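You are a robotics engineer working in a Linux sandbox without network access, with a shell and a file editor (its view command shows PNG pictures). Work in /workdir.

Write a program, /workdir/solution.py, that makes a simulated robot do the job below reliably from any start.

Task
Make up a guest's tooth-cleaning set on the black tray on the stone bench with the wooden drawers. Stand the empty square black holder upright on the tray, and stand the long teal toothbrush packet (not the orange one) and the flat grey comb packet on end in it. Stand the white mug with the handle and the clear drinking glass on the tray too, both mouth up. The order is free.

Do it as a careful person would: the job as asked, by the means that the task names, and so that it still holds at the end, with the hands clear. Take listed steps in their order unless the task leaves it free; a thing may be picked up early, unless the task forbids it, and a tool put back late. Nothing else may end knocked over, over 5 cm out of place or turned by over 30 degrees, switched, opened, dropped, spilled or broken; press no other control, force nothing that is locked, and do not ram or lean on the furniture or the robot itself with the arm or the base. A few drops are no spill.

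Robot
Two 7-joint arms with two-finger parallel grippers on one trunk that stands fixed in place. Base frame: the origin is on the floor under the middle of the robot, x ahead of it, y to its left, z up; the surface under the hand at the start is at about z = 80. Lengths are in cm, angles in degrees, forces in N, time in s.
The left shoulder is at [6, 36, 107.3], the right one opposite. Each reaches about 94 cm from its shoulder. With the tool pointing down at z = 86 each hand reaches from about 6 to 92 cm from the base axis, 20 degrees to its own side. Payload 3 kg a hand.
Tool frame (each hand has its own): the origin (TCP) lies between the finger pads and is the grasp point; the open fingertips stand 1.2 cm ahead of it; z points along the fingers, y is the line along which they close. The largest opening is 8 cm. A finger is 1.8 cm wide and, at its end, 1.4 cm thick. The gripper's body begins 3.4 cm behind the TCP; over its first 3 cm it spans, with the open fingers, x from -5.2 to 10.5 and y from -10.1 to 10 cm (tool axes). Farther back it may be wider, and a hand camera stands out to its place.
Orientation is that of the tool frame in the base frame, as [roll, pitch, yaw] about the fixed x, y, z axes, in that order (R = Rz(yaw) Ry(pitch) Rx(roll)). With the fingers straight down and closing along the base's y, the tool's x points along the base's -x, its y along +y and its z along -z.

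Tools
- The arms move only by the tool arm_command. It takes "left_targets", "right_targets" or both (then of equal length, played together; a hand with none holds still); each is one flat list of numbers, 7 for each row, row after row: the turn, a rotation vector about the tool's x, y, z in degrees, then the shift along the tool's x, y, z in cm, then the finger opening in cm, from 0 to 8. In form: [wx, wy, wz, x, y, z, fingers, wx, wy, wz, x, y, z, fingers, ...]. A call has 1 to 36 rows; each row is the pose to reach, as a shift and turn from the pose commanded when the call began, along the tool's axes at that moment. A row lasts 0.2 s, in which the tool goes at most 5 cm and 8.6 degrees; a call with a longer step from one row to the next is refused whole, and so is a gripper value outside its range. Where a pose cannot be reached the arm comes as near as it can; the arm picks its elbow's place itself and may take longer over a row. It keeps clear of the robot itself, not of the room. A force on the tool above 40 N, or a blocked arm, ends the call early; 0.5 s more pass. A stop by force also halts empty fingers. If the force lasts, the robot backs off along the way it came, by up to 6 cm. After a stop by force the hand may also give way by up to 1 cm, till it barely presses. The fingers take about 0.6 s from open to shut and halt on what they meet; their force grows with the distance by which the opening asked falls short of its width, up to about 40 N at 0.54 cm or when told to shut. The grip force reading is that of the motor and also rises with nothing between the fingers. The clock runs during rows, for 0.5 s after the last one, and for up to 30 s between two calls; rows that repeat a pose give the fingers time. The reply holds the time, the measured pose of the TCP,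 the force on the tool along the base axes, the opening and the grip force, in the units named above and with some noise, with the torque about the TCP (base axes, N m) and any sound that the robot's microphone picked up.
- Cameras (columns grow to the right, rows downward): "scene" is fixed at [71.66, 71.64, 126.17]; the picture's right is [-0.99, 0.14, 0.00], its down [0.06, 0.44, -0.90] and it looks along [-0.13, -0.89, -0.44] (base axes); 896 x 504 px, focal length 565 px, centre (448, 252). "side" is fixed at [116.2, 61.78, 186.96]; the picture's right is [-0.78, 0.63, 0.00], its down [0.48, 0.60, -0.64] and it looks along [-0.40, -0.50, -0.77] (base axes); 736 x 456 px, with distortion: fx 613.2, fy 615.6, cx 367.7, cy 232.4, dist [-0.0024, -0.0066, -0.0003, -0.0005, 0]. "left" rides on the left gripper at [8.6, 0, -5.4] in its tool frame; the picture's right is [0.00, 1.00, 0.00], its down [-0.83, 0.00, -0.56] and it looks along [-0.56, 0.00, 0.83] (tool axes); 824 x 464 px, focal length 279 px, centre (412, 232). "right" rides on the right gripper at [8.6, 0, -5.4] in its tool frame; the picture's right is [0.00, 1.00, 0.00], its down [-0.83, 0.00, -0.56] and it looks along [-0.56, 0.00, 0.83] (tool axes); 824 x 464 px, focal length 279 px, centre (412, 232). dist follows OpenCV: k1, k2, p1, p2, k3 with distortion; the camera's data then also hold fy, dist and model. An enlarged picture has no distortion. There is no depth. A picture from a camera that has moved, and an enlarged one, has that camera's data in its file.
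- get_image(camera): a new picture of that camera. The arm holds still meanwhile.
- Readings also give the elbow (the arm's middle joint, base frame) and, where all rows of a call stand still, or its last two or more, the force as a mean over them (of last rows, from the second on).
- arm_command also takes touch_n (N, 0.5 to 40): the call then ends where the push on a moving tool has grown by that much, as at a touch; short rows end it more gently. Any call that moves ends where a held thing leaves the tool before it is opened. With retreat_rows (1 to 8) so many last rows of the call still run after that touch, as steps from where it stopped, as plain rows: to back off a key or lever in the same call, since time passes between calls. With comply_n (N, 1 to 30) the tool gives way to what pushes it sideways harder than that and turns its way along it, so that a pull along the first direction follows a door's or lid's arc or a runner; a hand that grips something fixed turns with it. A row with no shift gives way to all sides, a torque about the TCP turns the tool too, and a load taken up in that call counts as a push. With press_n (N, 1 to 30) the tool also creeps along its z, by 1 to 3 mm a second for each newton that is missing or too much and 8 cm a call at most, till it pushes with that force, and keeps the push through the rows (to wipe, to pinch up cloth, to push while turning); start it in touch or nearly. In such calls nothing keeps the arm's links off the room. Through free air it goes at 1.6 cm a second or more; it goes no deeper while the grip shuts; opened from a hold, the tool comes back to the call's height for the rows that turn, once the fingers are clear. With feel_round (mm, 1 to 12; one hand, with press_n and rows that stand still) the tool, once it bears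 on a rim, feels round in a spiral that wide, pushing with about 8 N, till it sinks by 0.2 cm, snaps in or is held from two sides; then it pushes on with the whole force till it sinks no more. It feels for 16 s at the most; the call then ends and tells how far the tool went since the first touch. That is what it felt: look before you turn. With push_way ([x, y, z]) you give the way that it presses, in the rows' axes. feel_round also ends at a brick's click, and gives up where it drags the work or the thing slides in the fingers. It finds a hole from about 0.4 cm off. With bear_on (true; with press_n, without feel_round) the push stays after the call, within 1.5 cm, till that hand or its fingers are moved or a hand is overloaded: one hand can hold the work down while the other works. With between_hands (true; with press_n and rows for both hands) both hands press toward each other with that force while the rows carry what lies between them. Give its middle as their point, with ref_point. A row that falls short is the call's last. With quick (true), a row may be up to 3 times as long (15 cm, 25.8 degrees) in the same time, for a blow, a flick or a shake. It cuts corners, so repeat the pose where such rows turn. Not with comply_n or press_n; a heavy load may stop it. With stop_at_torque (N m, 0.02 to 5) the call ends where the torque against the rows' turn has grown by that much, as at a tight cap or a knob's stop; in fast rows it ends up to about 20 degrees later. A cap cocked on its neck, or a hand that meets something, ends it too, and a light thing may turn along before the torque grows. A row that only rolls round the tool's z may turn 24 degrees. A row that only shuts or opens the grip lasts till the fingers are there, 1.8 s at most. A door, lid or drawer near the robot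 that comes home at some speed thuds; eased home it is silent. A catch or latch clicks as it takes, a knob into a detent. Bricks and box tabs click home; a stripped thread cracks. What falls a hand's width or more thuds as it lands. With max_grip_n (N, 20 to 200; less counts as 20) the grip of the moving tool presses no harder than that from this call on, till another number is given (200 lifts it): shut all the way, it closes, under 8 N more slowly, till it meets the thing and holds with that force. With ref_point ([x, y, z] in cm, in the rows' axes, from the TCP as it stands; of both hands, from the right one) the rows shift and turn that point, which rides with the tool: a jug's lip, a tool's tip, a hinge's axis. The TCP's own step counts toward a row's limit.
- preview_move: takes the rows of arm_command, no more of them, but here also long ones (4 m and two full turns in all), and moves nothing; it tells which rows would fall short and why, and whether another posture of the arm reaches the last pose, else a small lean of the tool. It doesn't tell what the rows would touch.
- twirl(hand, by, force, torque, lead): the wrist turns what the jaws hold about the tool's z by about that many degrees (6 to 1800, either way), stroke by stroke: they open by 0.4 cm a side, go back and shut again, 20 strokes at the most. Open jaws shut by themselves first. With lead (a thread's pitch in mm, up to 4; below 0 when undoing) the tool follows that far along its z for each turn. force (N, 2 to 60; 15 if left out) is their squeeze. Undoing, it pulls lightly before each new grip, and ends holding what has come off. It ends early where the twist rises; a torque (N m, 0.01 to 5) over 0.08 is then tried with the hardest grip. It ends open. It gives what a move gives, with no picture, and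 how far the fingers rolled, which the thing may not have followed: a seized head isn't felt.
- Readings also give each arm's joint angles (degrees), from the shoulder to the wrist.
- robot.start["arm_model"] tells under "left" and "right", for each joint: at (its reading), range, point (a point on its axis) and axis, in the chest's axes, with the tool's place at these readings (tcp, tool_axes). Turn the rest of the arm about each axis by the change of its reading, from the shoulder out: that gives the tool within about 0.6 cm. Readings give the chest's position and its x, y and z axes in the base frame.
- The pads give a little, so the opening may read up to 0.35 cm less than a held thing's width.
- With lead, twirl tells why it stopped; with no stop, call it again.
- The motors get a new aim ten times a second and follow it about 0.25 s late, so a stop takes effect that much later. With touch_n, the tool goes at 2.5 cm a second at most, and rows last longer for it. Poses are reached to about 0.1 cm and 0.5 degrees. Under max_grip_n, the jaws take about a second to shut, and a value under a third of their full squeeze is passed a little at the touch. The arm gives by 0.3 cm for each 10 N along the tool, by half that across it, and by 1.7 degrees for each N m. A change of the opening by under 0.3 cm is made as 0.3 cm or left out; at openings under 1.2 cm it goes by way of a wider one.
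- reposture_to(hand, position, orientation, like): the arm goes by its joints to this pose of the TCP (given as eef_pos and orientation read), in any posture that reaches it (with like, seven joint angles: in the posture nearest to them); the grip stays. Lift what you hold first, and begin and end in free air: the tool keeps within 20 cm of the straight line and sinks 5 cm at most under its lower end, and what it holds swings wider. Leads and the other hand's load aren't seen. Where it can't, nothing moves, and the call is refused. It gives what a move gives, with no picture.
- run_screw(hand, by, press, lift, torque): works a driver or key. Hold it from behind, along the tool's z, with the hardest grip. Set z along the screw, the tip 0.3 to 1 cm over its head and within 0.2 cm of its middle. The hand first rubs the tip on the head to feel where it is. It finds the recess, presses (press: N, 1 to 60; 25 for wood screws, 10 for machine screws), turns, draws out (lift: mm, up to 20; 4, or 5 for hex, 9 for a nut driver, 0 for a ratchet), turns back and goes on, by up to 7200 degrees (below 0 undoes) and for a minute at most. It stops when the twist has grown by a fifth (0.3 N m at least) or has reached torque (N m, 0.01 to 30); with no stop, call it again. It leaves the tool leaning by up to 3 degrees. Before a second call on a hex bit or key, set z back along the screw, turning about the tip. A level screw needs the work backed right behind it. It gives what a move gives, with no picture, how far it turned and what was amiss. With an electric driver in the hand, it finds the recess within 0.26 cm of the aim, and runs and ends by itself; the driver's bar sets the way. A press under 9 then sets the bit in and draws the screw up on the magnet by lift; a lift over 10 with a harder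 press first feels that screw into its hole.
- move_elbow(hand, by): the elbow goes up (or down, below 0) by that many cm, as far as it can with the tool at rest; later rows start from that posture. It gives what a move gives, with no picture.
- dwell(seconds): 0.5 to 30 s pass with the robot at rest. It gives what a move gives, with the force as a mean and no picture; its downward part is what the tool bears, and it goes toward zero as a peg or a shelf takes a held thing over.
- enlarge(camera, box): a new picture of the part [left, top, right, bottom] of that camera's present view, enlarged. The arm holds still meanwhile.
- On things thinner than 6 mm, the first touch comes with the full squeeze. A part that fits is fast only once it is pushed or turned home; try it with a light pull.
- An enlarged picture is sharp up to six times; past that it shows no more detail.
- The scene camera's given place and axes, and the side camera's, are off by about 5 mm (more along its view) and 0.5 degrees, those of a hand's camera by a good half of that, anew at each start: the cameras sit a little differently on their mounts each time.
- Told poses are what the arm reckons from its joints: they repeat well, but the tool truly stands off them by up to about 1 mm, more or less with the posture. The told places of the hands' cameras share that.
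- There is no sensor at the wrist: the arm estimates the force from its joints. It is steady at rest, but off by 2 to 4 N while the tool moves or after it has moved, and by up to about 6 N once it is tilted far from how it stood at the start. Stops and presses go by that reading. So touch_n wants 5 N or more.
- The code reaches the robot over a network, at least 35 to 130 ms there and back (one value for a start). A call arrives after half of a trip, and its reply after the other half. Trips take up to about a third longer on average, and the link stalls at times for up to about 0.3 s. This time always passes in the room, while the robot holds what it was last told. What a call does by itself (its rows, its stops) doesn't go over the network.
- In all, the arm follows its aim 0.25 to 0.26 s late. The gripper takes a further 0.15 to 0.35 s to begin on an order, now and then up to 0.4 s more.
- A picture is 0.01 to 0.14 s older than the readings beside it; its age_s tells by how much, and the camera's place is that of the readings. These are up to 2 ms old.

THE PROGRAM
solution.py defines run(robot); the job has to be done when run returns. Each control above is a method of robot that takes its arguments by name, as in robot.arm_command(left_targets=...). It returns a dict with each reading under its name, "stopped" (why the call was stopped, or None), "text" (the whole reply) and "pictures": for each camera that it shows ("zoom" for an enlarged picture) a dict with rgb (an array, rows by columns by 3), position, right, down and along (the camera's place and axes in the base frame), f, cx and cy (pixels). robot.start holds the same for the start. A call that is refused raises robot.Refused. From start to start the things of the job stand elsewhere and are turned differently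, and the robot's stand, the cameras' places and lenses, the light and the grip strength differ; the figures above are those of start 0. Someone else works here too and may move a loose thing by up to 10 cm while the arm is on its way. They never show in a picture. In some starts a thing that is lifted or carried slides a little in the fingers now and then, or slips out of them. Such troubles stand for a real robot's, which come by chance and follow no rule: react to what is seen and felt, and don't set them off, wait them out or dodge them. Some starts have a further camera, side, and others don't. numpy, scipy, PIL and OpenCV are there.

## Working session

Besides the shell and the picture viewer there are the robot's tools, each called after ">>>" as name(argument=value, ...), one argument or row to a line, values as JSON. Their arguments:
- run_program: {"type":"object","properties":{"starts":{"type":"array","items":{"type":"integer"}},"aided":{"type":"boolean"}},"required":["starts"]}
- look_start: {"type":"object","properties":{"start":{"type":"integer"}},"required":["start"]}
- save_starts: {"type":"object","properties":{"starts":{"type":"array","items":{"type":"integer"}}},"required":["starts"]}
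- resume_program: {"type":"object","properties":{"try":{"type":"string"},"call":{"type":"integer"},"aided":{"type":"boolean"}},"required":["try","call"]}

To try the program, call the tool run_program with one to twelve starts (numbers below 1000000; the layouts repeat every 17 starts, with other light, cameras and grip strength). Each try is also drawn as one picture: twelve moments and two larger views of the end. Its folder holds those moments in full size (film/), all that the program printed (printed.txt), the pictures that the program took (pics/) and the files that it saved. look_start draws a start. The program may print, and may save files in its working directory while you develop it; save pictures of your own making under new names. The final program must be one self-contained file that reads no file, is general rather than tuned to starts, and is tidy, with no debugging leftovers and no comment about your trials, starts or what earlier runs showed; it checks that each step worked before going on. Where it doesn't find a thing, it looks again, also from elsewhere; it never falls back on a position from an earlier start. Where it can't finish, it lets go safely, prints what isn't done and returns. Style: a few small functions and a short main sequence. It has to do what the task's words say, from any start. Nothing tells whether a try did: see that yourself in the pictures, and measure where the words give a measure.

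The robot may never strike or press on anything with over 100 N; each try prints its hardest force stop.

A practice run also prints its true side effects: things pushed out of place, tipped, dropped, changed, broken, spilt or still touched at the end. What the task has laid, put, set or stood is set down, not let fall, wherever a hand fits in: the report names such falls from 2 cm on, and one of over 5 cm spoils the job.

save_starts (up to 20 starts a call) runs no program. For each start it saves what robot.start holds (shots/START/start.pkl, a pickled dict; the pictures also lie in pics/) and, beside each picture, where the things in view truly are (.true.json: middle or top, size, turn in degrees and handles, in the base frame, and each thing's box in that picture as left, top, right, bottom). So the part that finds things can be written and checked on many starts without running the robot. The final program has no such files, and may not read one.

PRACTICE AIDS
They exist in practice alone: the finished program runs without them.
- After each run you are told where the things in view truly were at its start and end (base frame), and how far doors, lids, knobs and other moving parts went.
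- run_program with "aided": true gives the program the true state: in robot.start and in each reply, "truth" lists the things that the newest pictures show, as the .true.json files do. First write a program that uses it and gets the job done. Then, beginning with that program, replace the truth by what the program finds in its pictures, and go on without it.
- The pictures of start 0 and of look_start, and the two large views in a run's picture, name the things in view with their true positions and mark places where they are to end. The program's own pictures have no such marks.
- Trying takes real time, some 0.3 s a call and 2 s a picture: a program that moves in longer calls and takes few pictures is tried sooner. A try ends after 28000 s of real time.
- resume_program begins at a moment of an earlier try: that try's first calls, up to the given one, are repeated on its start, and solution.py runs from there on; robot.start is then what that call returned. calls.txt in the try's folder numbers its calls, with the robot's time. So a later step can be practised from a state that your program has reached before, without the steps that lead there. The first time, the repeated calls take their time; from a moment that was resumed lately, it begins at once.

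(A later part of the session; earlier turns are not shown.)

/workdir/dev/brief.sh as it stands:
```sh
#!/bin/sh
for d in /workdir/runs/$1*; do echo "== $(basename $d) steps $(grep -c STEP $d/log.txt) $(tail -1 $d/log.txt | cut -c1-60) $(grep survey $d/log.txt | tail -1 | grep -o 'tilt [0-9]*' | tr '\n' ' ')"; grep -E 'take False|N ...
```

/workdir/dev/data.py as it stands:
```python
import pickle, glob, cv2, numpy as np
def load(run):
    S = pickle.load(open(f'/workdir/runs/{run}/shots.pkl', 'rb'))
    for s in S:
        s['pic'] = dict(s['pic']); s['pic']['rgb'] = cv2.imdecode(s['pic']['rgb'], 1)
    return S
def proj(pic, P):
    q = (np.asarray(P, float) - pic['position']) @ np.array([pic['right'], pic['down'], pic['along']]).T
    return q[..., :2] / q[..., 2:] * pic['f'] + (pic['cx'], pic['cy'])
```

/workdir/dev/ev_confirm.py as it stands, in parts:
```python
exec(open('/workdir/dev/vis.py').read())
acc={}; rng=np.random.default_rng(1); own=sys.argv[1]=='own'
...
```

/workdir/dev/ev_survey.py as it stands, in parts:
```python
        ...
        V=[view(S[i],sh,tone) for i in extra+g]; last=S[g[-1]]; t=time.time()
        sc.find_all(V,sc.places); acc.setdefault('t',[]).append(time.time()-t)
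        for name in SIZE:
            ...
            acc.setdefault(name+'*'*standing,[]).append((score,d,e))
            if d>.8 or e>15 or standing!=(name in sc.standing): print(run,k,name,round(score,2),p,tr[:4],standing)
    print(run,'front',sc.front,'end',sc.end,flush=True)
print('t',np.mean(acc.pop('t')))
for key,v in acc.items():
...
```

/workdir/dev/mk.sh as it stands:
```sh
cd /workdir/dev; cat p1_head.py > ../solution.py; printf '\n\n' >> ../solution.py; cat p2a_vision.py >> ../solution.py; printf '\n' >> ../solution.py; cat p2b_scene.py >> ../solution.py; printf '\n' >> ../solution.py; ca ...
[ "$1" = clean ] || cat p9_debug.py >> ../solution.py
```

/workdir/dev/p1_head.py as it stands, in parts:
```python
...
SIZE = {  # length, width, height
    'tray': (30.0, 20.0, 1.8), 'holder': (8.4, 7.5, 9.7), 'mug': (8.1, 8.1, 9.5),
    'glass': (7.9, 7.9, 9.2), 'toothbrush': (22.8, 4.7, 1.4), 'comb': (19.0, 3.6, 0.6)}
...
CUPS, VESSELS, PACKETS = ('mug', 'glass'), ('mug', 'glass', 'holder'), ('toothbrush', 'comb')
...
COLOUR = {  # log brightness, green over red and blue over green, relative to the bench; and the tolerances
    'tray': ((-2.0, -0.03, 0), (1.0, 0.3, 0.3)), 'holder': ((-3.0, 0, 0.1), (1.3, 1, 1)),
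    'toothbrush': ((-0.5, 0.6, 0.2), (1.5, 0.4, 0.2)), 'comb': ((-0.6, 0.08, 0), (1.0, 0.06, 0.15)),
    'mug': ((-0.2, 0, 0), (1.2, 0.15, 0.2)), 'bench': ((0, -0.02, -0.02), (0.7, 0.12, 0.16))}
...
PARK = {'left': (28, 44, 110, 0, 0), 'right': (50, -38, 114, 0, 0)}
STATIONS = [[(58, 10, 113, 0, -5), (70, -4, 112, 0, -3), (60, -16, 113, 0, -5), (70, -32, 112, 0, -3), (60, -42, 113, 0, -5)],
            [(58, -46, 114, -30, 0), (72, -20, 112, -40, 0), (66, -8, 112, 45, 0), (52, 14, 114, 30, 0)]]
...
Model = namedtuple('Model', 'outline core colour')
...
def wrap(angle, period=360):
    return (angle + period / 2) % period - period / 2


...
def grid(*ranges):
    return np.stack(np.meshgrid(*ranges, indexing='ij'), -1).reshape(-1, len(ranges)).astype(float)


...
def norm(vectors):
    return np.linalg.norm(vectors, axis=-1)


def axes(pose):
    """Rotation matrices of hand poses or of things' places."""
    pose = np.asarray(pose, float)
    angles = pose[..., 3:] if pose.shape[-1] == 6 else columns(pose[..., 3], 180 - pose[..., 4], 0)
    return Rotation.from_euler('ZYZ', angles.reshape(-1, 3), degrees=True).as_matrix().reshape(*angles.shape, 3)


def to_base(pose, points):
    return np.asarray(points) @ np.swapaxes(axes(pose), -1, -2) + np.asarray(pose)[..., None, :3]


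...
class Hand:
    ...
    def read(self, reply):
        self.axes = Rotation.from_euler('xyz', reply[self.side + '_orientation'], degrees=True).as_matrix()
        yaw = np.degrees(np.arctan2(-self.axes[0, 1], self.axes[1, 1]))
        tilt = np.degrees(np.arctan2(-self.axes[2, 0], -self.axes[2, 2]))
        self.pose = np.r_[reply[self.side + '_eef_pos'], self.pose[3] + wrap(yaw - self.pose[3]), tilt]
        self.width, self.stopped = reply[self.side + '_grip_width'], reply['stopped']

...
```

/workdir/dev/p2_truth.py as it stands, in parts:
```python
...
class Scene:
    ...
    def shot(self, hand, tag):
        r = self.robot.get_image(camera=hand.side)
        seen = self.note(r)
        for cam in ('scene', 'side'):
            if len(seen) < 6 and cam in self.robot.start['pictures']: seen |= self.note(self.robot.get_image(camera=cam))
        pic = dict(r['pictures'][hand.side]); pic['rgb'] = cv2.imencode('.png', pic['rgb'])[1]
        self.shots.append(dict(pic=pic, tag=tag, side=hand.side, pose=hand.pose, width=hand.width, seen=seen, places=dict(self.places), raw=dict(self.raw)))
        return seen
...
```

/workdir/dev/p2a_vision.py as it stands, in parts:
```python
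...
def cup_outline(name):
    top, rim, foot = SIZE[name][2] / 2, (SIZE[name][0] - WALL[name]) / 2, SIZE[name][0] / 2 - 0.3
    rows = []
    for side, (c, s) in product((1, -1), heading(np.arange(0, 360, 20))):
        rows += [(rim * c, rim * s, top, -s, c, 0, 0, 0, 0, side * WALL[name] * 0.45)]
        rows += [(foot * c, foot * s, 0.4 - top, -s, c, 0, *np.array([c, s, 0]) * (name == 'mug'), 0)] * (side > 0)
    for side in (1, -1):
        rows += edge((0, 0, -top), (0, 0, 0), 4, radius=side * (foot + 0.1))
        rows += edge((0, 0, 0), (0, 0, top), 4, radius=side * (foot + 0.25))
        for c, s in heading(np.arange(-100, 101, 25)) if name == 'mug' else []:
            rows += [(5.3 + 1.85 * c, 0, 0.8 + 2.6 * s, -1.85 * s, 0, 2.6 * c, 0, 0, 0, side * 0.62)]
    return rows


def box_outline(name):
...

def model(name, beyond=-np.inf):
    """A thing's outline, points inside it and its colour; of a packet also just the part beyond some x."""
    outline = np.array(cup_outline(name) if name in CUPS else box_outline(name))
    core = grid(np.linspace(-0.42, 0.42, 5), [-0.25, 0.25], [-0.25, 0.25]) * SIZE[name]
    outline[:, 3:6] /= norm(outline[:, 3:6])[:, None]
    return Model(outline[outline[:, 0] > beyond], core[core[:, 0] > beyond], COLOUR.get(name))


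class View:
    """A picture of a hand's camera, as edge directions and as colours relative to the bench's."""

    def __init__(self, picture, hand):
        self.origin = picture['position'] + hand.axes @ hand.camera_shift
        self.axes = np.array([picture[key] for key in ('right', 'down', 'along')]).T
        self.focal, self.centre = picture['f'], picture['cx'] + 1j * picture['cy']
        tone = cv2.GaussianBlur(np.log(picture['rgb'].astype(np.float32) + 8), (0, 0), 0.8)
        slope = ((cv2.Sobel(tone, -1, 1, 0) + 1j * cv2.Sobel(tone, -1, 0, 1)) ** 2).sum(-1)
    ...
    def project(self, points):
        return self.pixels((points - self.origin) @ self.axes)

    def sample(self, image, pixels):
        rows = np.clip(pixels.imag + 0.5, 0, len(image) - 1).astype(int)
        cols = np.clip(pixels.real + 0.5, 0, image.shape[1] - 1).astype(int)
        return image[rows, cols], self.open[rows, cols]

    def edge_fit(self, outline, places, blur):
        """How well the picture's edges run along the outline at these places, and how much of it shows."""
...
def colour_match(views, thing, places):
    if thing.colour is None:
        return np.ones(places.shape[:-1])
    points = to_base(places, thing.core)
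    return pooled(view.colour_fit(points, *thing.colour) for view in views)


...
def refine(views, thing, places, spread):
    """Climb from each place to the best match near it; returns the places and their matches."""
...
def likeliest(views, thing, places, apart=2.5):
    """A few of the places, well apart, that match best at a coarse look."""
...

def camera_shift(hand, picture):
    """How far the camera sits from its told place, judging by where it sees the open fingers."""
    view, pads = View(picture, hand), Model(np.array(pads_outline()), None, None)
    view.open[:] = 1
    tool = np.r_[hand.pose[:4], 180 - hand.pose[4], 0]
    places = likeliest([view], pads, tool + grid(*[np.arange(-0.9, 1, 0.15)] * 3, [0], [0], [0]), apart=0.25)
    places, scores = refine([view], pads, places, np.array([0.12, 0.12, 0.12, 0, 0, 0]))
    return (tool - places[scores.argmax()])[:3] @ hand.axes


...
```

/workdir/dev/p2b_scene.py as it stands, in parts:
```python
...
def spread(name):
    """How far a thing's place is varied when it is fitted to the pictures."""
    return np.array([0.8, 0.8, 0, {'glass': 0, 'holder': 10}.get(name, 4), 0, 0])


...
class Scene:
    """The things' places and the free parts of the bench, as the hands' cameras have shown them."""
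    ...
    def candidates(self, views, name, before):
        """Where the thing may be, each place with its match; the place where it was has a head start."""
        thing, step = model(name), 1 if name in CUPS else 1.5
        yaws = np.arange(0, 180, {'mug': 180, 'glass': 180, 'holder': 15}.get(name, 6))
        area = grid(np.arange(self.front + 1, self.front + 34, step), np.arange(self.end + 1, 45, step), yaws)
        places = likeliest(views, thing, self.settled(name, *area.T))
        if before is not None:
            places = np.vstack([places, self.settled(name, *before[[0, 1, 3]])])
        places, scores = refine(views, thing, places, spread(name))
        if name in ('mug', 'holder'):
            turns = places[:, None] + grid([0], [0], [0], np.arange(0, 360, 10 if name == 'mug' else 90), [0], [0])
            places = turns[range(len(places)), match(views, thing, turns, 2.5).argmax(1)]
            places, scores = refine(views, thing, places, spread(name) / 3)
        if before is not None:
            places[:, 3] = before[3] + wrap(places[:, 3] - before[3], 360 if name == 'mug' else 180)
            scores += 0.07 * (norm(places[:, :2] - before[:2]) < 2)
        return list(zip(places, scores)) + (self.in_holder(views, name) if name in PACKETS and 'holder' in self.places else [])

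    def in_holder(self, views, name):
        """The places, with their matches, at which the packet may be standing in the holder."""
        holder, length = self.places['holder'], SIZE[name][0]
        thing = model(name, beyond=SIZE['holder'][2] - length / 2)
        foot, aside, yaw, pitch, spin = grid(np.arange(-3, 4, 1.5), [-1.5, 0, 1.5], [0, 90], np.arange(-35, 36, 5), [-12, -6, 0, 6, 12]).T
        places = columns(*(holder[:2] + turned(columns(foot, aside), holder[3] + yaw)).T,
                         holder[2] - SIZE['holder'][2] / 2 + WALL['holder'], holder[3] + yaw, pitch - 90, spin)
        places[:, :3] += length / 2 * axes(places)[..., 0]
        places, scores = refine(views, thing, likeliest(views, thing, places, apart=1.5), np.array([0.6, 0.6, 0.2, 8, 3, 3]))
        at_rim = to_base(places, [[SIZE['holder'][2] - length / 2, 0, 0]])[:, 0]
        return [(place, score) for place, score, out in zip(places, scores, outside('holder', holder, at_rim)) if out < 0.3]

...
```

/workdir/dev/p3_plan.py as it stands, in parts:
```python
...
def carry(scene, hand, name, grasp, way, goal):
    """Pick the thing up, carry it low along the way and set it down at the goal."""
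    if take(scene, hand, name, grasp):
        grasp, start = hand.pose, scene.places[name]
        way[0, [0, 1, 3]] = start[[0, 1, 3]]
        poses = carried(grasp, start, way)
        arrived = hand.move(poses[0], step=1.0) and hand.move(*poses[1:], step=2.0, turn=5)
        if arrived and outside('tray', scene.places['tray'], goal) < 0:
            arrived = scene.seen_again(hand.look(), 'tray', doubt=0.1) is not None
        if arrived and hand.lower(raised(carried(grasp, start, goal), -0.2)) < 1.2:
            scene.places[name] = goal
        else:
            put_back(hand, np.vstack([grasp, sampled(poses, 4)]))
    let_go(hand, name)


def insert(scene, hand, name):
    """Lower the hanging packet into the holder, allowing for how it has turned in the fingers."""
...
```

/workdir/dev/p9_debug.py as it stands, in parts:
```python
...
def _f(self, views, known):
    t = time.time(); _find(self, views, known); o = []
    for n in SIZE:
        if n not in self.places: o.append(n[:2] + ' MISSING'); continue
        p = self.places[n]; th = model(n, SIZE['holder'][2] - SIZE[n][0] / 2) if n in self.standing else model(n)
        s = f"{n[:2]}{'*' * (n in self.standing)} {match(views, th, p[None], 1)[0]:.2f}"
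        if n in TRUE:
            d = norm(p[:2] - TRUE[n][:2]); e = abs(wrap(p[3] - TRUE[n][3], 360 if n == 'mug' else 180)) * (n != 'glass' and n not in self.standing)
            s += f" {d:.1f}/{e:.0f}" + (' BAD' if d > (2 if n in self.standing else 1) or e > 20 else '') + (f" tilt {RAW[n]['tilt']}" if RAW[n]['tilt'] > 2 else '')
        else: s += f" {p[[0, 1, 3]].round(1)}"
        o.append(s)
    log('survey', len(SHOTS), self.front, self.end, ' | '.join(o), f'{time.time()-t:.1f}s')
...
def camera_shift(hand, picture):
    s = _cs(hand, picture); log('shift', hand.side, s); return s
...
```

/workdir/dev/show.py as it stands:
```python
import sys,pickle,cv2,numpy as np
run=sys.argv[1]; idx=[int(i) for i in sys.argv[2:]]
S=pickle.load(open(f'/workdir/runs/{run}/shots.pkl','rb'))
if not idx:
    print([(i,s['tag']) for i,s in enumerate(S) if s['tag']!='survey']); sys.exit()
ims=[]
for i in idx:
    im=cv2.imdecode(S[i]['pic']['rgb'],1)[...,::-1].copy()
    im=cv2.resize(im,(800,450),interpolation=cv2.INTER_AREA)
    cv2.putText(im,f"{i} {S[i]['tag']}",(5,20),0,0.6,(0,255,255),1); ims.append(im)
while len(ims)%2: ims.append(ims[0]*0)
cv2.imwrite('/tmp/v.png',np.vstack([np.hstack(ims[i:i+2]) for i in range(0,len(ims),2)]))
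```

```bash
sh /workdir/dev/brief.sh 014
```

```text
== 014_start43 steps 6 DONE [] tilt 84 tilt 94 
survey 13 53.0 -56.0 tr 0.47 0.3/0 | ho 0.28 0.3/0 | mu 0.34 0.1/132 BAD | gl 0.45 0.2/0 | to 0.37 0.2/1 | co 0.37 0.3/0 12.7s
survey 21 53.0 -56.0 tr 0.43 0.3/0 | ho 0.29 0.2/1 | mu 0.36 0.1/132 BAD | gl 0.43 0.1/0 | to 0.38 0.2/0 | co 0.39 0.3/0 14.2s
survey 29 53.0 -56.0 tr 0.39 0.3/0 | ho 0.34 0.2/1 | mu 0.33 0.0/129 BAD | gl 0.37 0.2/0 | to 0.38 0.2/1 | co 0.56 0.2/0 22.1s
survey 36 53.0 -56.0 tr 0.39 0.3/0 | ho 0.35 0.2/1 | mu 0.33 0.1/134 BAD | gl 0.39 0.2/0 | to 0.42 0.3/0 | co 0.58 0.2/0 19.7s
survey 46 53.0 -56.0 tr 0.32 0.2/0 | ho 0.27 0.1/1 | mu 0.30 0.0/132 BAD | gl 0.30 0.2/0 | to* 0.30 0.8/0 tilt 84 | co 0.59 0.2/0 23.1s
   move failed right [ 59.35  -3.57 111.23  67.36 -45.8 ] [ 58.  10. 113.   0.  -5.] None ['right hand out of reach, approached as far as the arm can: row 13 (row 13: the arm is stretched; s
== 014_start44 steps 5 DONE [] tilt 84 tilt 90 
survey 13 53.0 -61.0 tr 0.32 0.1/0 | ho 0.31 0.2/0 | mu 0.36 0.1/40 BAD | gl 0.45 0.1/0 | to 0.35 0.1/0 | co 0.46 0.2/0 16.2s
survey 21 53.0 -61.0 tr 0.30 0.2/0 | ho 0.32 0.2/0 | mu 0.37 0.2/40 BAD | gl 0.36 0.1/0 | to 0.35 0.2/1 | co 0.46 0.2/0 22.2s
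survey 29 53.0 -61.0 tr 0.29 0.1/1 | ho 0.24 0.2/1 | mu 0.35 0.2/58 BAD | gl 0.35 0.1/0 | to 0.34 0.1/1 | co 0.45 0.1/0 17.5s
survey 39 53.0 -61.0 tr 0.26 0.1/0 | ho 0.19 0.3/1 | mu 0.36 0.2/128 BAD | gl 0.36 0.0/0 | to* 0.24 0.9/0 tilt 84 | co 0.48 0.1/0 16.3s
survey 49 53.0 -61.0 tr 0.26 0.1/0 | ho 0.21 0.4/1 | mu 0.35 0.2/139 BAD | gl 0.37 0.1/0 | to* 0.25 0.4/0 tilt 84 | co* 0.33 0.5/0 tilt 90 13.1s
== 014_start45 steps 5 DONE [] tilt 89 tilt 94 
survey 49 53.0 -61.0 tr 0.20 0.2/0 | ho 0.17 0.1/2 | mu 0.36 0.1/1 | gl 0.30 0.1/0 | to* 0.30 0.7/0 tilt 89 | co MISSING 18.3s
== 014_start46 steps 5 NO PLAN ['comb'] tilt 85 
   lower 2.73
   move failed right [ 62.98 -38.73  92.39 -32.    -0.  ] [ 74.1  -2.2  92.4 -30.6  -0.1] stopped in row 3 (right hand): the held thing left the tool; the commanded pose is now the []
   slant 32 16.0 90 -76.0
   slant 33 16.0 88 -74.2
survey 40 53.0 -56.0 tr 0.24 0.4/1 | ho 0.23 0.1/0 | mu 0.18 0.2/68 BAD | gl 0.35 0.1/0 | to* 0.26 0.4/0 tilt 85 | co 0.49 0.3/0 18.0s
survey 50 53.0 -56.0 tr 0.25 0.2/1 | ho 0.19 0.1/0 | mu 0.21 0.2/1 | gl 0.35 0.1/0 | to* 0.25 0.7/0 tilt 85 | co MISSING 16.7s
survey 54 53.0 -56.0 tr 0.25 0.3/0 | ho 0.17 0.1/0 | mu 0.23 0.2/2 | gl 0.37 0.1/0 | to* 0.25 0.8/0 tilt 85 | co MISSING 26.0s
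NO PLAN ['comb']
== 014_start47 steps 5 DONE [] tilt 87 tilt 94 
== 014_start48 steps 6 DONE [] tilt 87 tilt 94 
   lower 0.79
survey 56 53.0 -56.0 tr 0.27 0.1/1 | ho 0.20 0.1/0 | mu 0.22 0.1/164 BAD | gl 0.24 0.1/0 | to* 0.27 0.9/0 tilt 87 | co* 0.25 0.5/0 tilt 94 6.2s
== 014_start49 steps 6 DONE [] tilt 82 tilt 90 
   slant 39 16.0 90 -76.0
== 014_start50 steps 5 DONE [] tilt 86 tilt 90 
== 014_start51 steps 6 DONE [] tilt 90 tilt 95 
survey 5 58.0 -61.0 tr 0.54 0.3/0 | ho 0.27 0.3/0 | mu 0.26 0.3/86 BAD | gl 0.40 0.1/0 | to 0.26 0.8/1 | co 0.36 0.3/0 19.1s
   lower 1.05
   slant 39 17.0 93 -76.0
   slant 40 17.0 90 -72.9
   slant 50 16.5 92 -76.0
   slant 51 16.5 90 -73.7
== 014_start52 steps 6 DONE [] tilt 87 tilt 95 
survey 13 53.0 -56.0 tr 0.34 0.1/0 | ho 0.29 0.7/90 BAD | mu 0.38 0.0/19 | gl 0.47 0.3/0 | to 0.37 0.4/1 | co 0.37 0.5/0 17.0s
survey 46 53.0 -56.0 tr 0.23 0.3/0 | ho 0.22 0.1/0 | mu 0.35 0.0/132 BAD | gl 0.34 0.1/0 | to* 0.31 0.9/0 tilt 87 | co 0.55 0.5/0 22.5s
survey 56 53.0 -56.0 tr 0.24 0.4/0 | ho 0.18 0.1/0 | mu 0.35 0.0/31 BAD | gl 0.33 0.1/0 | to* 0.39 0.6/0 tilt 87 | co* 0.24 1.2/0 tilt 95 5.7s
== 014_start53 steps 8 DONE [] tilt 85 tilt 93 
   move failed right [ 75.94 -12.63  92.41   0.3    0.2 ] [ 75.9 -12.7  92.4   0.3   0.1] stopped in row 5 (right hand): the held thing left the tool; the commanded pose is now the []
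   again 45 holder [0.11 0.17] MOVED
   lower 0.87
   slant 64 18.75 94 -76.0
   slant 65 19.0 90 -71.2
   lower 0.76
== 014_start54 steps 6 DONE [] tilt 86 tilt 90 
survey 21 53.0 -56.0 tr 0.39 0.1/1 | ho 0.31 0.2/0 | mu 0.33 0.2/82 BAD | gl 0.40 0.2/0 | to 0.33 0.2/0 | co 0.38 0.1/0 16.1s
survey 29 53.0 -56.0 tr 0.37 0.1/1 | ho 0.24 0.2/1 | mu 0.34 0.2/86 BAD | gl 0.38 0.1/0 | to 0.31 0.1/0 | co 0.46 0.1/0 22.0s
survey 36 53.0 -56.0 tr 0.37 0.1/1 | ho 0.24 0.2/0 | mu 0.34 0.2/86 BAD | gl 0.38 0.1/0 | to 0.45 0.2/0 | co 0.46 0.1/0 19.5s
survey 46 53.0 -56.0 tr 0.30 0.1/1 | ho 0.21 0.2/0 | mu 0.29 0.2/86 BAD | gl 0.35 0.1/0 | to* 0.29 0.4/0 tilt 86 | co 0.47 0.1/0 20.9s
   slant 49 16.0 90 -76.1
   slant 50 16.0 88 -73.9
survey 57 53.0 -56.0 tr 0.32 0.1/0 | ho 0.19 0.2/0 | mu 0.30 0.2/87 BAD | gl 0.32 0.1/0 | to* 0.23 0.3/0 tilt 86 | co* 0.32 0.2/0 tilt 90 6.2s
```

```bash
cd /workdir/dev; grep -v survey ../runs/014_start46/log.txt | sed -n 3,22p | cut -c1-150; grep -v survey ../runs/014_start53/log.txt | sed -n 15,40p | cut -c1-150; python3 - <<'E'
import sys; sys.path.insert(0,'/workdir/dev')
from data import *
for r in ('014_start46','014_start53'):
    print([(i,s['tag'],s['width']) for i,s in enumerate(load(r)) if not s['tag'].startswith('survey')])
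E
python3 show.py 014_start46 14 15 44 47
```

```text
STEP carry right glass grasp [ 71.  -15.6  87.8   0.    0. ] goal [ 75.1 -31.7  85.    0.    0. ] z 88.9 0.7s
   again 5 glass [0.33 0.33] [0.19 0.08]
   again 6 glass [0.3  0.14] [-0.11 -0.01]
   lower -0.11
   take True 0.44 34.0
   again 7 tray [0.28 0.18] [-0.14  0.08]
   lower 0.46
STEP carry right mug grasp [ 74.2  -2.2  88.1 -30.9   0. ] goal [ 65.3 -36.8  85.2 180.    0. ] z 89.0 1.2s
   again 13 mug [0.25 0.12] [-0.11  0.06]
   again 14 mug [0.23 0.18] [-0.14  0.06]
   lower -0.09
   take True 0.55 76.5
   again 15 tray [0.22 0.18] [0.02 0.18]
   lower 2.73
   move failed right [ 62.98 -38.73  92.39 -32.    -0.  ] [ 74.1  -2.2  92.4 -30.6  -0.1] stopped in row 3 (right hand): the held thing left the tool;
STEP carry right holder grasp [76.2  9.5 88.3 -0.9 24. ] goal [ 58.9 -28.4  85.2 190.    0. ] z 89.1 1.3s
   again 21 holder [0.34 0.21] [0.02 0.01]
   again 22 holder [0.32 0.21] [0.29 0.  ]
   lower -0.03
   take True 0.3 123.6
   lower 0.28
STEP carry left glass grasp [61.6  4.4 87.8  0.   0. ] goal [ 61.  -10.   84.6   0.    0. ] z 88.9 4.5s
   again 20 glass [0.34 0.34] [-0.03 -0.15]
   again 21 glass [0.32 0.32] [ 0.07 -0.15]
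   lower -0.02
   take True 0.46 113.5
   lower 0.53
STEP carry right glass grasp [ 59.7 -13.   87.8 -15.    0. ] goal [ 64.1 -32.   85.    0.    0. ] z 88.9 1.3s
   again 27 glass [0.36 0.27] [0.07 0.12]
   again 28 glass [0.32 0.19] [0.12 0.12]
   lower -0.03
   take True 0.49 159.7
   again 29 tray [0.25 0.33] [-0.15  0.15]
   lower 0.54
STEP carry right holder grasp [72.2  3.3 88.3 89.9  0. ] goal [ 56.9 -24.3  85.2  20.    0. ] z 89.1 0.6s
   again 35 holder [0.41 0.23] [-0.11  0.05]
   again 36 holder [0.39 0.17] [-0.07  0.11]
   lower 0.02
   take True 0.29 205.0
   again 37 tray [0.16 0.14] [-0.07 -0.18]
   lower 0.19
STEP stand_packet right toothbrush grasp [59.5 19.3 82.1  0.1 14. ] goal [ 58.8  -9.  103.3 110.  -76. ] z 85.1 0.1s
   again 43 toothbrush [0.32 0.24] [-0.08 -0.03]
   again 44 toothbrush [0.32 0.26] [-0.09 -0.12]
   lower -0.05
   take True 4.59 250.6
[(5, 'take glass', 3.03), (6, 'take glass', 3.03), (7, 'carry glass', 0.41), (13, 'take mug', 3.0), (14, 'take mug', 3.0), (15, 'carry mug', 0.41), (21, 'take holder', 3.03), (22, 'take holder', 3.03), (23, 'carry holder', 0.3), (29, 'take toothbrush', 6.29), (30, 'take toothbrush', 6.29), (31, 'stand_packet toothbrush', 4.59), (32, 'insert toothbrush', 4.59), (33, 'insert toothbrush', 4.59), (34, 'stand_packet toothbrush', 6.29), (40, 'take comb', 5.18), (41, 'take comb', 5.18), (42, 'stand_packet comb', 3.48), (43, 'insert comb', 3.48), (44, 'stand_packet comb', 5.18)]
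[(5, 'take mug', 3.04), (6, 'take mug', 3.04), (12, 'take mug', 3.0), (13, 'take mug', 3.0), (14, 'carry mug', 0.45), (20, 'take glass', 3.01), (21, 'take glass', 3.01), (27, 'take glass', 2.97), (28, 'take glass', 2.97), (29, 'carry glass', 0.46), (35, 'take holder', 2.95), (36, 'take holder', 2.95), (37, 'carry holder', 0.29), (43, 'take toothbrush', 6.34), (44, 'take toothbrush', 6.34), (45, 'stand_packet toothbrush', 4.59), (51, 'take toothbrush', 6.28), (52, 'take toothbrush', 6.28), (53, 'stand_packet toothbrush', 4.59), (54, 'insert toothbrush', 4.59), (55, 'stand_packet toothbrush', 6.28), (61, 'take comb', 5.19), (62, 'take comb', 5.19), (63, 'stand_packet comb', 3.49), (64, 'insert comb', 3.49), (65, 'insert comb', 3.49), (66, 'stand_packet comb', 5.19)]
```

View /tmp/v.png

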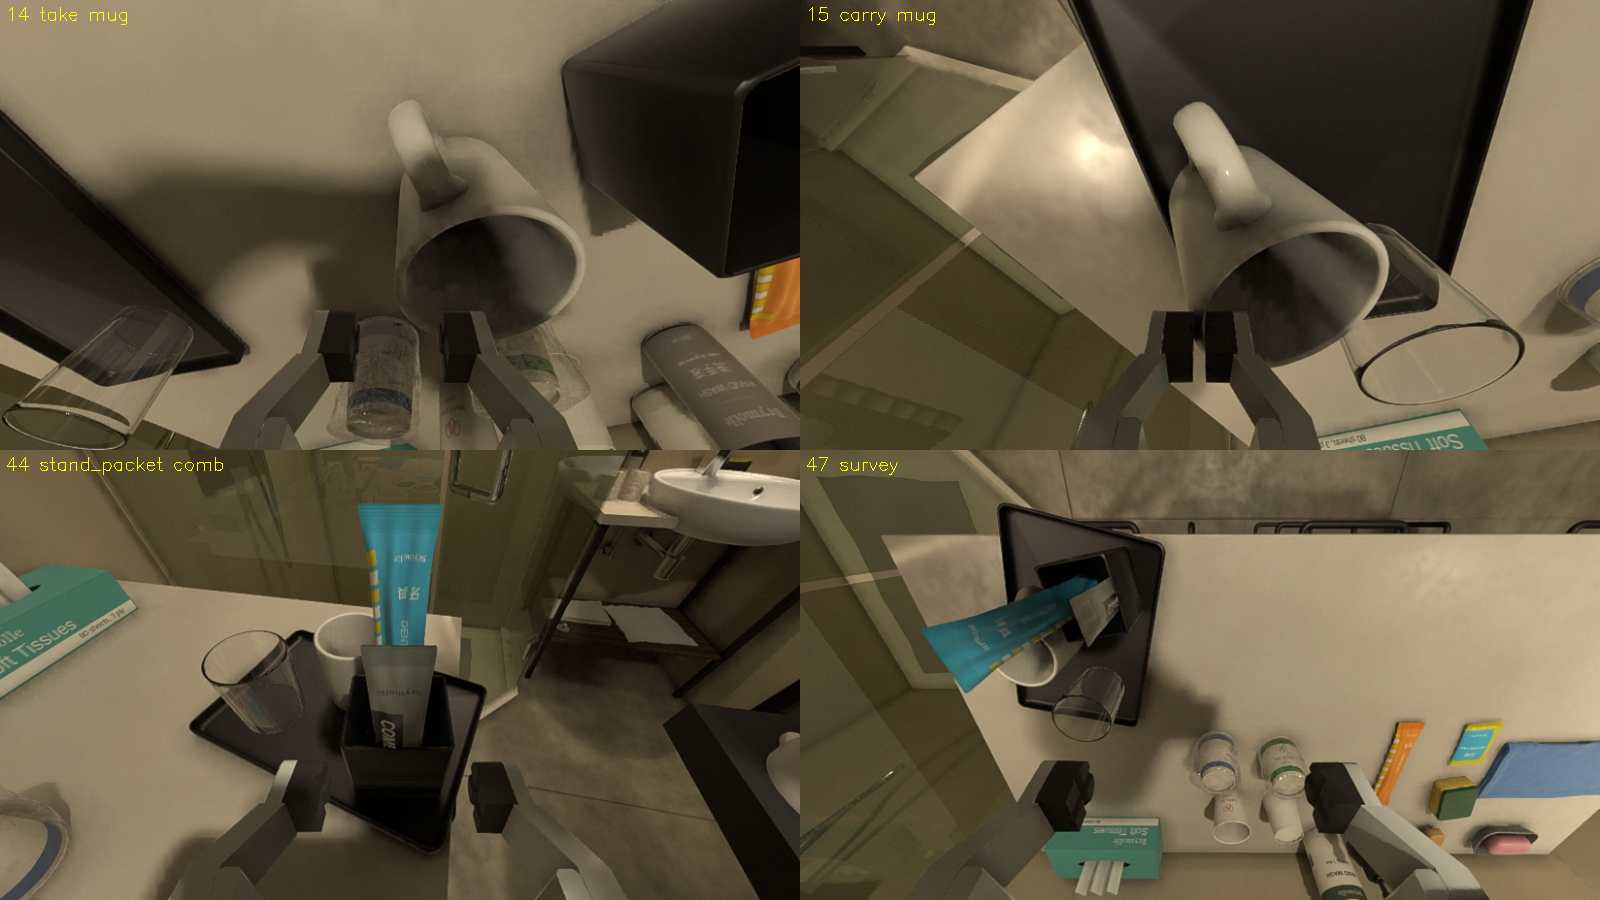

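```bash
cd /workdir/dev; cat > vis.py <<'E'
import sys, os, time; sys.path.insert(0, '/workdir/dev')
from data import *
exec(''.join(open(f'/workdir/dev/{p}.py').read() + '\n' for p in ('p1_head', 'p2a_vision', 'p2b_scene')))
np.set_printoptions(precision=2, suppress=True, linewidth=200)
class H:
    def __init__(s, shot, shift=np.zeros(3)): s.pose, s.width, s.axes, s.camera_shift = shot['pose'], shot['width'], axes(shot['pose']), shift
def view(shot, shift=None): return View(shot['pic'], H(shot, shot['shift'] if shift is None else shift))
def cal(S): return S[0]['shift'] if 'shift' in S[0] else camera_shift(H(S[0]), S[0]['pic'])
def runs(*pats): return sorted(os.path.basename(r) for p in pats for r in glob.glob('/workdir/runs/' + p + '*'))
def surveys(S, n=5):
    out = []
    for i, s in enumerate(S):
        if s['tag'].startswith('survey') and (i == 0 or not S[i - 1]['tag'].startswith('survey')):
            out.append(list(range(i - (i > 0 and S[i - 1]['tag'].startswith('stand') and S[i - 1]['pose'][4] < -50 and S[i-1]['width'] > SIZE[S[i-1]['tag'].split()[1]][1] + 1), i + n)))
    return out
E
cat > ev_stand.py <<'E'
exec(open('/workdir/dev/vis.py').read())
for run in runs(*sys.argv[1:]):
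    S=load(run); g=surveys(S)[-1]; V=[view(S[i]) for i in g]; last=S[g[-1]]
    sc=Scene({}); sc.places={'holder':last['places']['holder']}
    for name in ('comb',):
        th=model(name,SIZE['holder'][2]-SIZE[name][0]/2)
        c=sc.in_holder(V,name); p,s=max(c,key=lambda t:t[1])
        e=np.array([v.edge_fit(th.outline,p[None],1)[:,0] for v in V]); pts=to_base(p,th.core)
        col=[np.median(v.sample(v.colours,v.project(pts))[0],0) for v in V]
        print(run[-2:],round(s,2),'d',norm(p[:2]-last['places'][name][:2]).round(1),'edge',(e[:,0]/(e[:,1]+.01)),'colm',colour_match(V,th,p[None]),'L',np.array(col)[:,0].round(1),'GR',np.array(col)[:,1])
E
python3 ev_stand.py 014
```

```text
43 0.26 d 0.6 edge [0.37 0.45 0.43 0.42 0.71 0.43] colm [0.4] L [-0.3 -0.4 -0.9 -0.7 -0.9 -0.8] GR [-0.08  0.04  0.02  0.01  0.18  0.11]
44 0.31 d 0.4 edge [0.18 0.   0.   0.51 0.59 0.51] colm [0.65] L [ 0.1 -2.  -2.  -0.8 -0.7 -0.7] GR [ 0.06 -0.05 -0.01  0.05  0.02  0.03]
45 0.22 d 0.4 edge [0.45 0.   0.   0.21 0.33 0.48] colm [0.46] L [-0.7 -1.9 -1.9 -1.  -0.5 -1.1] GR [ 0.02 -0.05 -0.03  0.04  0.04  0.15]
46 0.22 d 0.6 edge [0.27 0.34 0.25 0.49 0.53 0.51] colm [0.4] L [-0.4 -1.1 -1.  -0.8 -1.  -0.9] GR [0.01 0.03 0.04 0.02 0.17 0.14]
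47 0.26 d 0.7 edge [ 0.19  0.   -0.    0.3   0.4   0.4 ] colm [0.8] L [-0.4 -2.1 -2.2 -0.6 -0.5 -0.4] GR [0.07 0.11 0.02 0.07 0.03 0.03]
48 0.31 d 0.4 edge [0.18 0.5  0.55 0.42 0.52 0.59] colm [0.6] L [-0.5 -0.7 -1.1 -0.9 -1.  -0.9] GR [0.07 0.07 0.02 0.01 0.17 0.13]
49 0.3 d 0.3 edge [0.22 0.28 0.64 0.58 0.52 0.36] colm [0.61] L [-0.1 -0.5 -0.6 -0.6 -0.7 -0.9] GR [-0.    0.08  0.07  0.07  0.02  0.02]
50 0.37 d 0.5 edge [0.47 0.   0.01 0.34 0.59 0.37] colm [0.82] L [-0.4 -1.7 -1.7 -0.5 -0.5 -0.3] GR [0.06 0.18 0.12 0.07 0.03 0.04]
51 0.3 d 0.6 edge [0.24 0.49 0.44 0.41 0.34 0.48] colm [0.7] L [ 0.3 -0.5 -0.6 -1.1 -0.9 -0.4] GR [0.07 0.07 0.07 0.03 0.01 0.05]
52 0.23 d 1.4 edge [0.23 0.55 0.51 0.18 0.36 0.52] colm [0.59] L [-0.  -1.1 -0.6 -0.5 -0.7 -1.2] GR [0.   0.1  0.06 0.05 0.06 0.12]
53 0.32 d 0.2 edge [0.52 0.6  0.   0.43 0.   0.53] colm [0.55] L [-0.6 -1.2 -1.  -0.6 -0.  -1. ] GR [0.05 0.03 0.77 0.03 0.01 0.18]
54 0.29 d 0.5 edge [0.33 0.25 0.23 0.51 0.32 0.44] colm [0.72] L [-0.1 -0.6 -0.5 -0.5 -1.3 -1.3] GR [0.06 0.07 0.06 0.06 0.11 0.04]
```

```bash
cd /workdir/dev; python3 - <<'E'
s=open('/workdir/dev/p2a_vision.py').read()
s=s.replace("""            rows += [(5.3 + 1.85 * c, 0, 0.8 + 2.6 * s, -1.85 * s, 0, 2.6 * c, 0, 0, 0, side * 0.62)]
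""","""            x, z = 5.3 + 1.85 * c, 0.8 + 2.6 * s
            rows += [(x, 0, z, -1.85 * s, 0, 2.6 * c, top - z, 0, x - rim, side * 0.62)]
""")
a=s.index("def model("); b=s.index("class View")
s=s[:a]+'''def model(name, standing=False):
    """A thing's outline, points inside it and its colour; of a standing packet the part above the holder."""
    outline = np.array(cup_outline(name) if name in CUPS else box_outline(name))
    outline[:, 3:6] /= norm(outline[:, 3:6])[:, None]
    core = grid(np.linspace(-0.42, 0.42, 5), [-0.25, 0.25], [-0.25, 0.25]) * SIZE[name]
    if not standing:
        return Model(outline, core, COLOUR.get(name))
    rim, (colour, tolerance) = SIZE['holder'][2] - SIZE[name][0] / 2, COLOUR[name]
    return Model(outline[outline[:, 0] > rim], core[core[:, 0] > rim], (colour, np.maximum(tolerance, 0.16)))


'''+s[b:]
open('/workdir/dev/p2a_vision.py','w').write(s)
s=open('/workdir/dev/p2b_scene.py').read()
s=s.replace("thing = model(name, beyond=SIZE['holder'][2] - length / 2)","thing = model(name, standing=True)")
s=s.replace("""        places, scores = refine(views, thing, likeliest(views, thing, places, apart=1.5), np.array([0.6, 0.6, 0.2, 8, 3, 3]))
""","""        places = likeliest(views, thing, places, apart=1.5)
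        for scale in (1, 0.5):
            places, scores = refine(views, thing, places, np.array([0.6, 0.6, 0.2, 8, 3, 3]) * scale)
""")
open('/workdir/dev/p2b_scene.py','w').write(s)
s=open('/workdir/dev/p3_plan.py').read()
s=s.replace("-0.2)) < 1.2:","-0.2)) < 3.2:").replace("'tray', doubt=0.1)","'tray', doubt=0.12)")
open('/workdir/dev/p3_plan.py','w').write(s)
for f in ('p9_debug.py','ev_stand.py','ev_survey.py'):
    s=open('/workdir/dev/'+f).read()
    s=s.replace("model(n, SIZE['holder'][2] - SIZE[n][0] / 2)","model(n, True)").replace("model(name,SIZE['holder'][2]-SIZE[name][0]/2)","model(name,True)")
    open('/workdir/dev/'+f,'w').write(s)
s=open('/workdir/dev/p1_head.py').read()
a=s.index("STATIONS = "); b=s.index("SAFE_Z")
s=s[:a]+"""STATIONS = (  # for the right hand's camera: a round of the bench, and a second one if something is missing
    [(58, 8, 112, 0, -5), (71, -10, 112, -60, 0), (60, -16, 113, 0, -5), (60, -42, 113, 0, -5), (76, -32, 112, 70, 0)],
    [(66, -44, 113, 110, 0), (72, -26, 112, 0, 0), (66, -4, 112, 45, 0), (52, 12, 114, -30, 0)])
"""+s[b:]
open('/workdir/dev/p1_head.py','w').write(s)
s=open('/workdir/dev/ev_survey.py').read()
a=s.index("    S=load(run)"); b=s.index("        sc.find_all")
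s=s[:a]+"""    S=load(run); sc=Scene({})
    for k,g in enumerate(surveys(S)):
        V=[view(S[i]) for i in g]; last=S[g[-1]]; t=time.time()
"""+s[b:]
s=s.replace("if d>.8 or e>15","if d>.8+standing or e>15").replace("    print(run,'front',sc.front,'end',sc.end,flush=True)\n","")
open('/workdir/dev/ev_survey.py','w').write(s)
E
export OMP_NUM_THREADS=1; (python3 ev_survey.py 014_start4[3-6] > /tmp/a.txt 2>&1 &) ; python3 ev_survey.py 014_start48 014_start5[124] > /tmp/b.txt 2>&1; sleep 5; cat /tmp/a.txt /tmp/b.txt; python3 show.py 014_start53 45 53 14 29
```

```text
014_start44 1 mug 0.42 [ 75.8  -37.02  85.15 -23.52   0.     0.  ] [ 75.85 -36.87  85.1  -49.  ] False
014_start44 2 mug 0.43 [ 75.83 -37.04  85.15 -19.43   0.     0.  ] [ 75.85 -36.87  85.1  -49.  ] False
014_start44 3 mug 0.42 [ 75.78 -36.98  85.15 -18.3    0.     0.  ] [ 75.85 -36.87  85.1  -49.  ] False
014_start44 4 mug 0.41 [ 75.79 -37.04  85.15 -18.72   0.     0.  ] [ 75.85 -36.87  85.1  -49.  ] False
014_start44 5 mug 0.41 [ 75.81 -37.08  85.15 -16.97   0.     0.  ] [ 75.85 -36.87  85.1  -49.  ] False
014_start45 1 mug 0.4 [ 74.49 -47.71  85.15 321.18   0.     0.  ] [  74.46  -47.63   85.1  -101.  ] False
014_start45 2 mug 0.4 [ 74.49 -47.7   85.15 318.9    0.     0.  ] [  74.46  -47.63   85.1  -101.  ] False
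014_start45 3 mug 0.39 [ 74.47 -47.68  85.15 324.14   0.     0.  ] [  74.46  -47.63   85.1  -101.  ] False
014_start45 4 mug 0.38 [ 74.45 -47.71  85.15 323.83   0.     0.  ] [  74.46  -47.63   85.1  -101.  ] False
014_start45 5 mug 0.38 [ 74.49 -47.68  85.15 323.11   0.     0.  ] [  74.46  -47.63   85.1  -101.  ] False
014_start46 0 mug 0.3 [76.26  1.15 84.75 73.07  0.    0.  ] [ 76.1   1.   84.7 180. ] False
014_start46 1 mug 0.31 [76.23  1.12 84.75 71.13  0.    0.  ] [ 76.1   1.   84.7 180. ] False
014_start46 2 mug 0.31 [ 65.57 -36.99  85.15 -50.01   0.     0.  ] [ 65.78 -37.06  85.1  172.  ] False
014_start46 4 mug 0.19 [ 65.62 -36.99  85.15 -57.62   0.     0.  ] [ 65.78 -37.06  85.1  172.  ] False
014_start46 5 mug 0.22 [ 65.56 -37.05  85.15 -59.12   0.     0.  ] [ 65.78 -37.06  85.1  172.  ] False
t 4.473474016189575
tray 25 score [0.2  0.21 0.32] err [0.19 0.31 0.37] yaw [0.18 0.59 0.75]
holder 25 score [0.17 0.19 0.28] err [0.2  0.33 0.38] yaw [0.81 1.49 2.76]
mug 25 score [0.19 0.27 0.36] err [0.11 0.22 0.24] yaw [ 30.28 120.87 137.99]
glass 25 score [0.29 0.3  0.38] err [0.1  0.2  0.22] yaw [0. 0. 0.]
toothbrush 17 score [0.25 0.25 0.33] err [0.2  0.36 0.58] yaw [0.5  0.98 1.12]
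comb 21 score [0.33 0.35 0.45] err [0.22 0.3  0.38] yaw [0.29 0.5  0.59]
toothbrush* 8 score [0.26 0.26 0.29] err [0.37 0.84 0.93] yaw [0. 0. 0.]
comb* 4 score [0.31 0.33 0.39] err [0.41 0.68 0.77] yaw [0. 0. 0.]
014_start51 3 mug 0.37 [ 67.55 -50.82  85.15 -54.47   0.     0.  ] [ 67.34 -50.9   85.1   12.  ] False
014_start51 4 mug 0.37 [ 67.55 -50.83  85.15 -84.48   0.     0.  ] [ 67.34 -50.9   85.1   12.  ] False
014_start52 1 holder 0.29 [ 75.8   13.77  84.85 -90.7    0.     0.  ] [  76.    13.    84.8 -180. ] False
014_start52 1 mug 0.44 [ 80.58 -32.04  85.15 -12.14   0.     0.  ] [ 80.52 -32.    85.1  -39.  ] False
014_start52 2 mug 0.44 [ 80.56 -32.05  85.15 -23.73   0.     0.  ] [ 80.52 -32.    85.1  -39.  ] False
014_start52 4 mug 0.43 [ 80.56 -32.03  85.15 -21.39   0.     0.  ] [ 80.52 -32.    85.1  -39.  ] False
014_start52 6 mug 0.41 [ 80.57 -32.03  85.15 -10.77   0.     0.  ] [ 80.52 -32.    85.1  -39.  ] False
014_start54 1 mug 0.4 [ 78.84 -27.67  85.15 346.98   0.     0.  ] [ 78.93 -27.49  85.1  -48.  ] False
t 4.437675493104117
tray 28 score [0.23 0.27 0.35] err [0.12 0.27 0.37] yaw [0.55 0.79 0.91]
holder 28 score [0.18 0.21 0.27] err [0.21 0.51 0.79] yaw [ 0.67  1.6  89.3 ]
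mug 28 score [0.26 0.31 0.37] err [0.14 0.22 0.32] yaw [ 1.93 30.25 96.48]
glass 28 score [0.24 0.32 0.37] err [0.1  0.2  0.32] yaw [0. 0. 0.]
toothbrush 20 score [0.25 0.26 0.35] err [0.17 0.41 0.56] yaw [0.61 1.16 2.02]
comb 24 score [0.35 0.36 0.41] err [0.24 0.42 0.5 ] yaw [0.26 0.74 0.8 ]
toothbrush* 8 score [0.24 0.25 0.3 ] err [0.36 0.72 0.78] yaw [0. 0. 0.]
comb* 4 score [0.29 0.3  0.34] err [0.48 0.6  0.64] yaw [0. 0. 0.]
```

View /tmp/v.png

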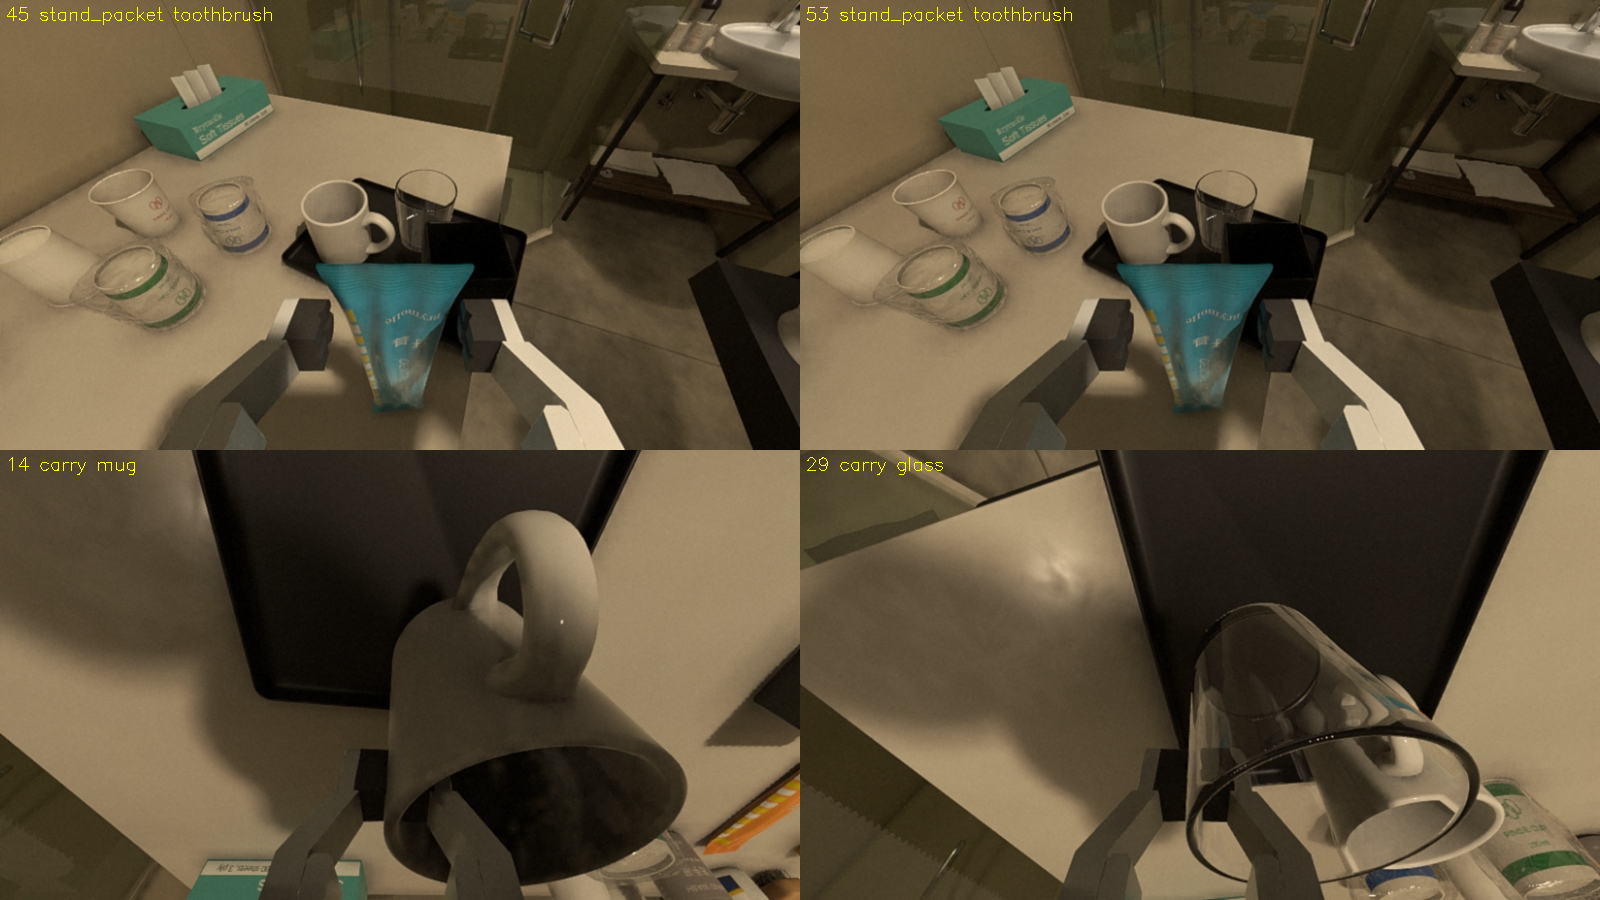

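```bash
cd /workdir/dev; python3 - <<'E'
s=open('/workdir/dev/p2a_vision.py').read()
s=s.replace("def camera_shift(",'''def handle_yaws(views, places):
    """Which way the handle of a mug at each place points; a handle that should show and doesn't counts against."""
    outline, yaws = model('mug').outline, np.arange(0, 360, 6)
    turns = places[:, None] * (1, 1, 1, 0, 0, 0) + grid([0], [0], [0], yaws, [0], [0])
    agreement, shown = sum(view.edge_fit(outline[outline[:, 0] > 4.5], turns, HB) for view in views)
    return yaws[(agreement - HC * shown).argmax(1)]


HB, HC = 2.5, 0.08


def camera_shift(''')
open('/workdir/dev/p2a_vision.py','w').write(s)
s=open('/workdir/dev/p2b_scene.py').read()
a=s.index("        places, scores = refine(views, thing, places, spread(name))\n"); b=s.index("        if before is not None:\n            places[:, 3]")
s=s[:a]+'''        places, scores = refine(views, thing, places, spread(name))
        if name == 'mug':
            places[:, 3] = handle_yaws(views, places)
        if name == 'holder':
            places = np.vstack([places, places + (0, 0, 0, 90, 0, 0)])
        places, scores = refine(views, thing, places, spread(name) / 2)
'''+s[b:]
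open('/workdir/dev/p2b_scene.py','w').write(s)
E
cat > ev_handle.py <<'E'
exec(open('/workdir/dev/vis.py').read())
res={}
for run in runs(*sys.argv[1:]):
    S=load(run); G=surveys(S)
    for g in (G[0],G[2],G[-1]):
        V=[view(S[i]) for i in g]; tr=S[g[-1]]['places']['mug']
        P,_=refine(V,model('mug'),tr[None],np.array([.3,.3,0,0,0,0]))
        for HB in (2.5,1):
            for HC in (0,.04,.08,.12,.16):
                res.setdefault((HB,HC),[]).append(abs(wrap(handle_yaws(V,P)[0]-tr[3])))
for k,v in res.items(): v=np.array(v); print(k,(v>15).sum(),(v>40).sum(),len(v),np.sort(v)[-6:].round())
E
python3 ev_handle.py 013_start41 013_start29 014
```

```text
(2.5, 0) 8 8 42 [ 84.  84. 129. 133. 135. 139.]
(2.5, 0.04) 7 7 42 [ 82.  84. 129. 133. 135. 139.]
(2.5, 0.08) 6 6 42 [ 81.  82. 129. 133. 135. 139.]
(2.5, 0.12) 3 2 42 [  3.   3.   3.  31.  82. 139.]
(2.5, 0.16) 2 1 42 [ 3.  3.  3.  3. 31. 82.]
(1, 0) 7 7 42 [ 81.  84. 123. 127. 127. 129.]
(1, 0.04) 2 2 42 [  3.   3.   3.   3.  46. 123.]
(1, 0.08) 1 1 42 [ 3.  3.  3.  3.  3. 46.]
(1, 0.12) 2 2 42 [  3.   3.   3.   3.  46. 153.]
(1, 0.16) 3 3 42 [  3.   3.  15. 110. 140. 153.]
```

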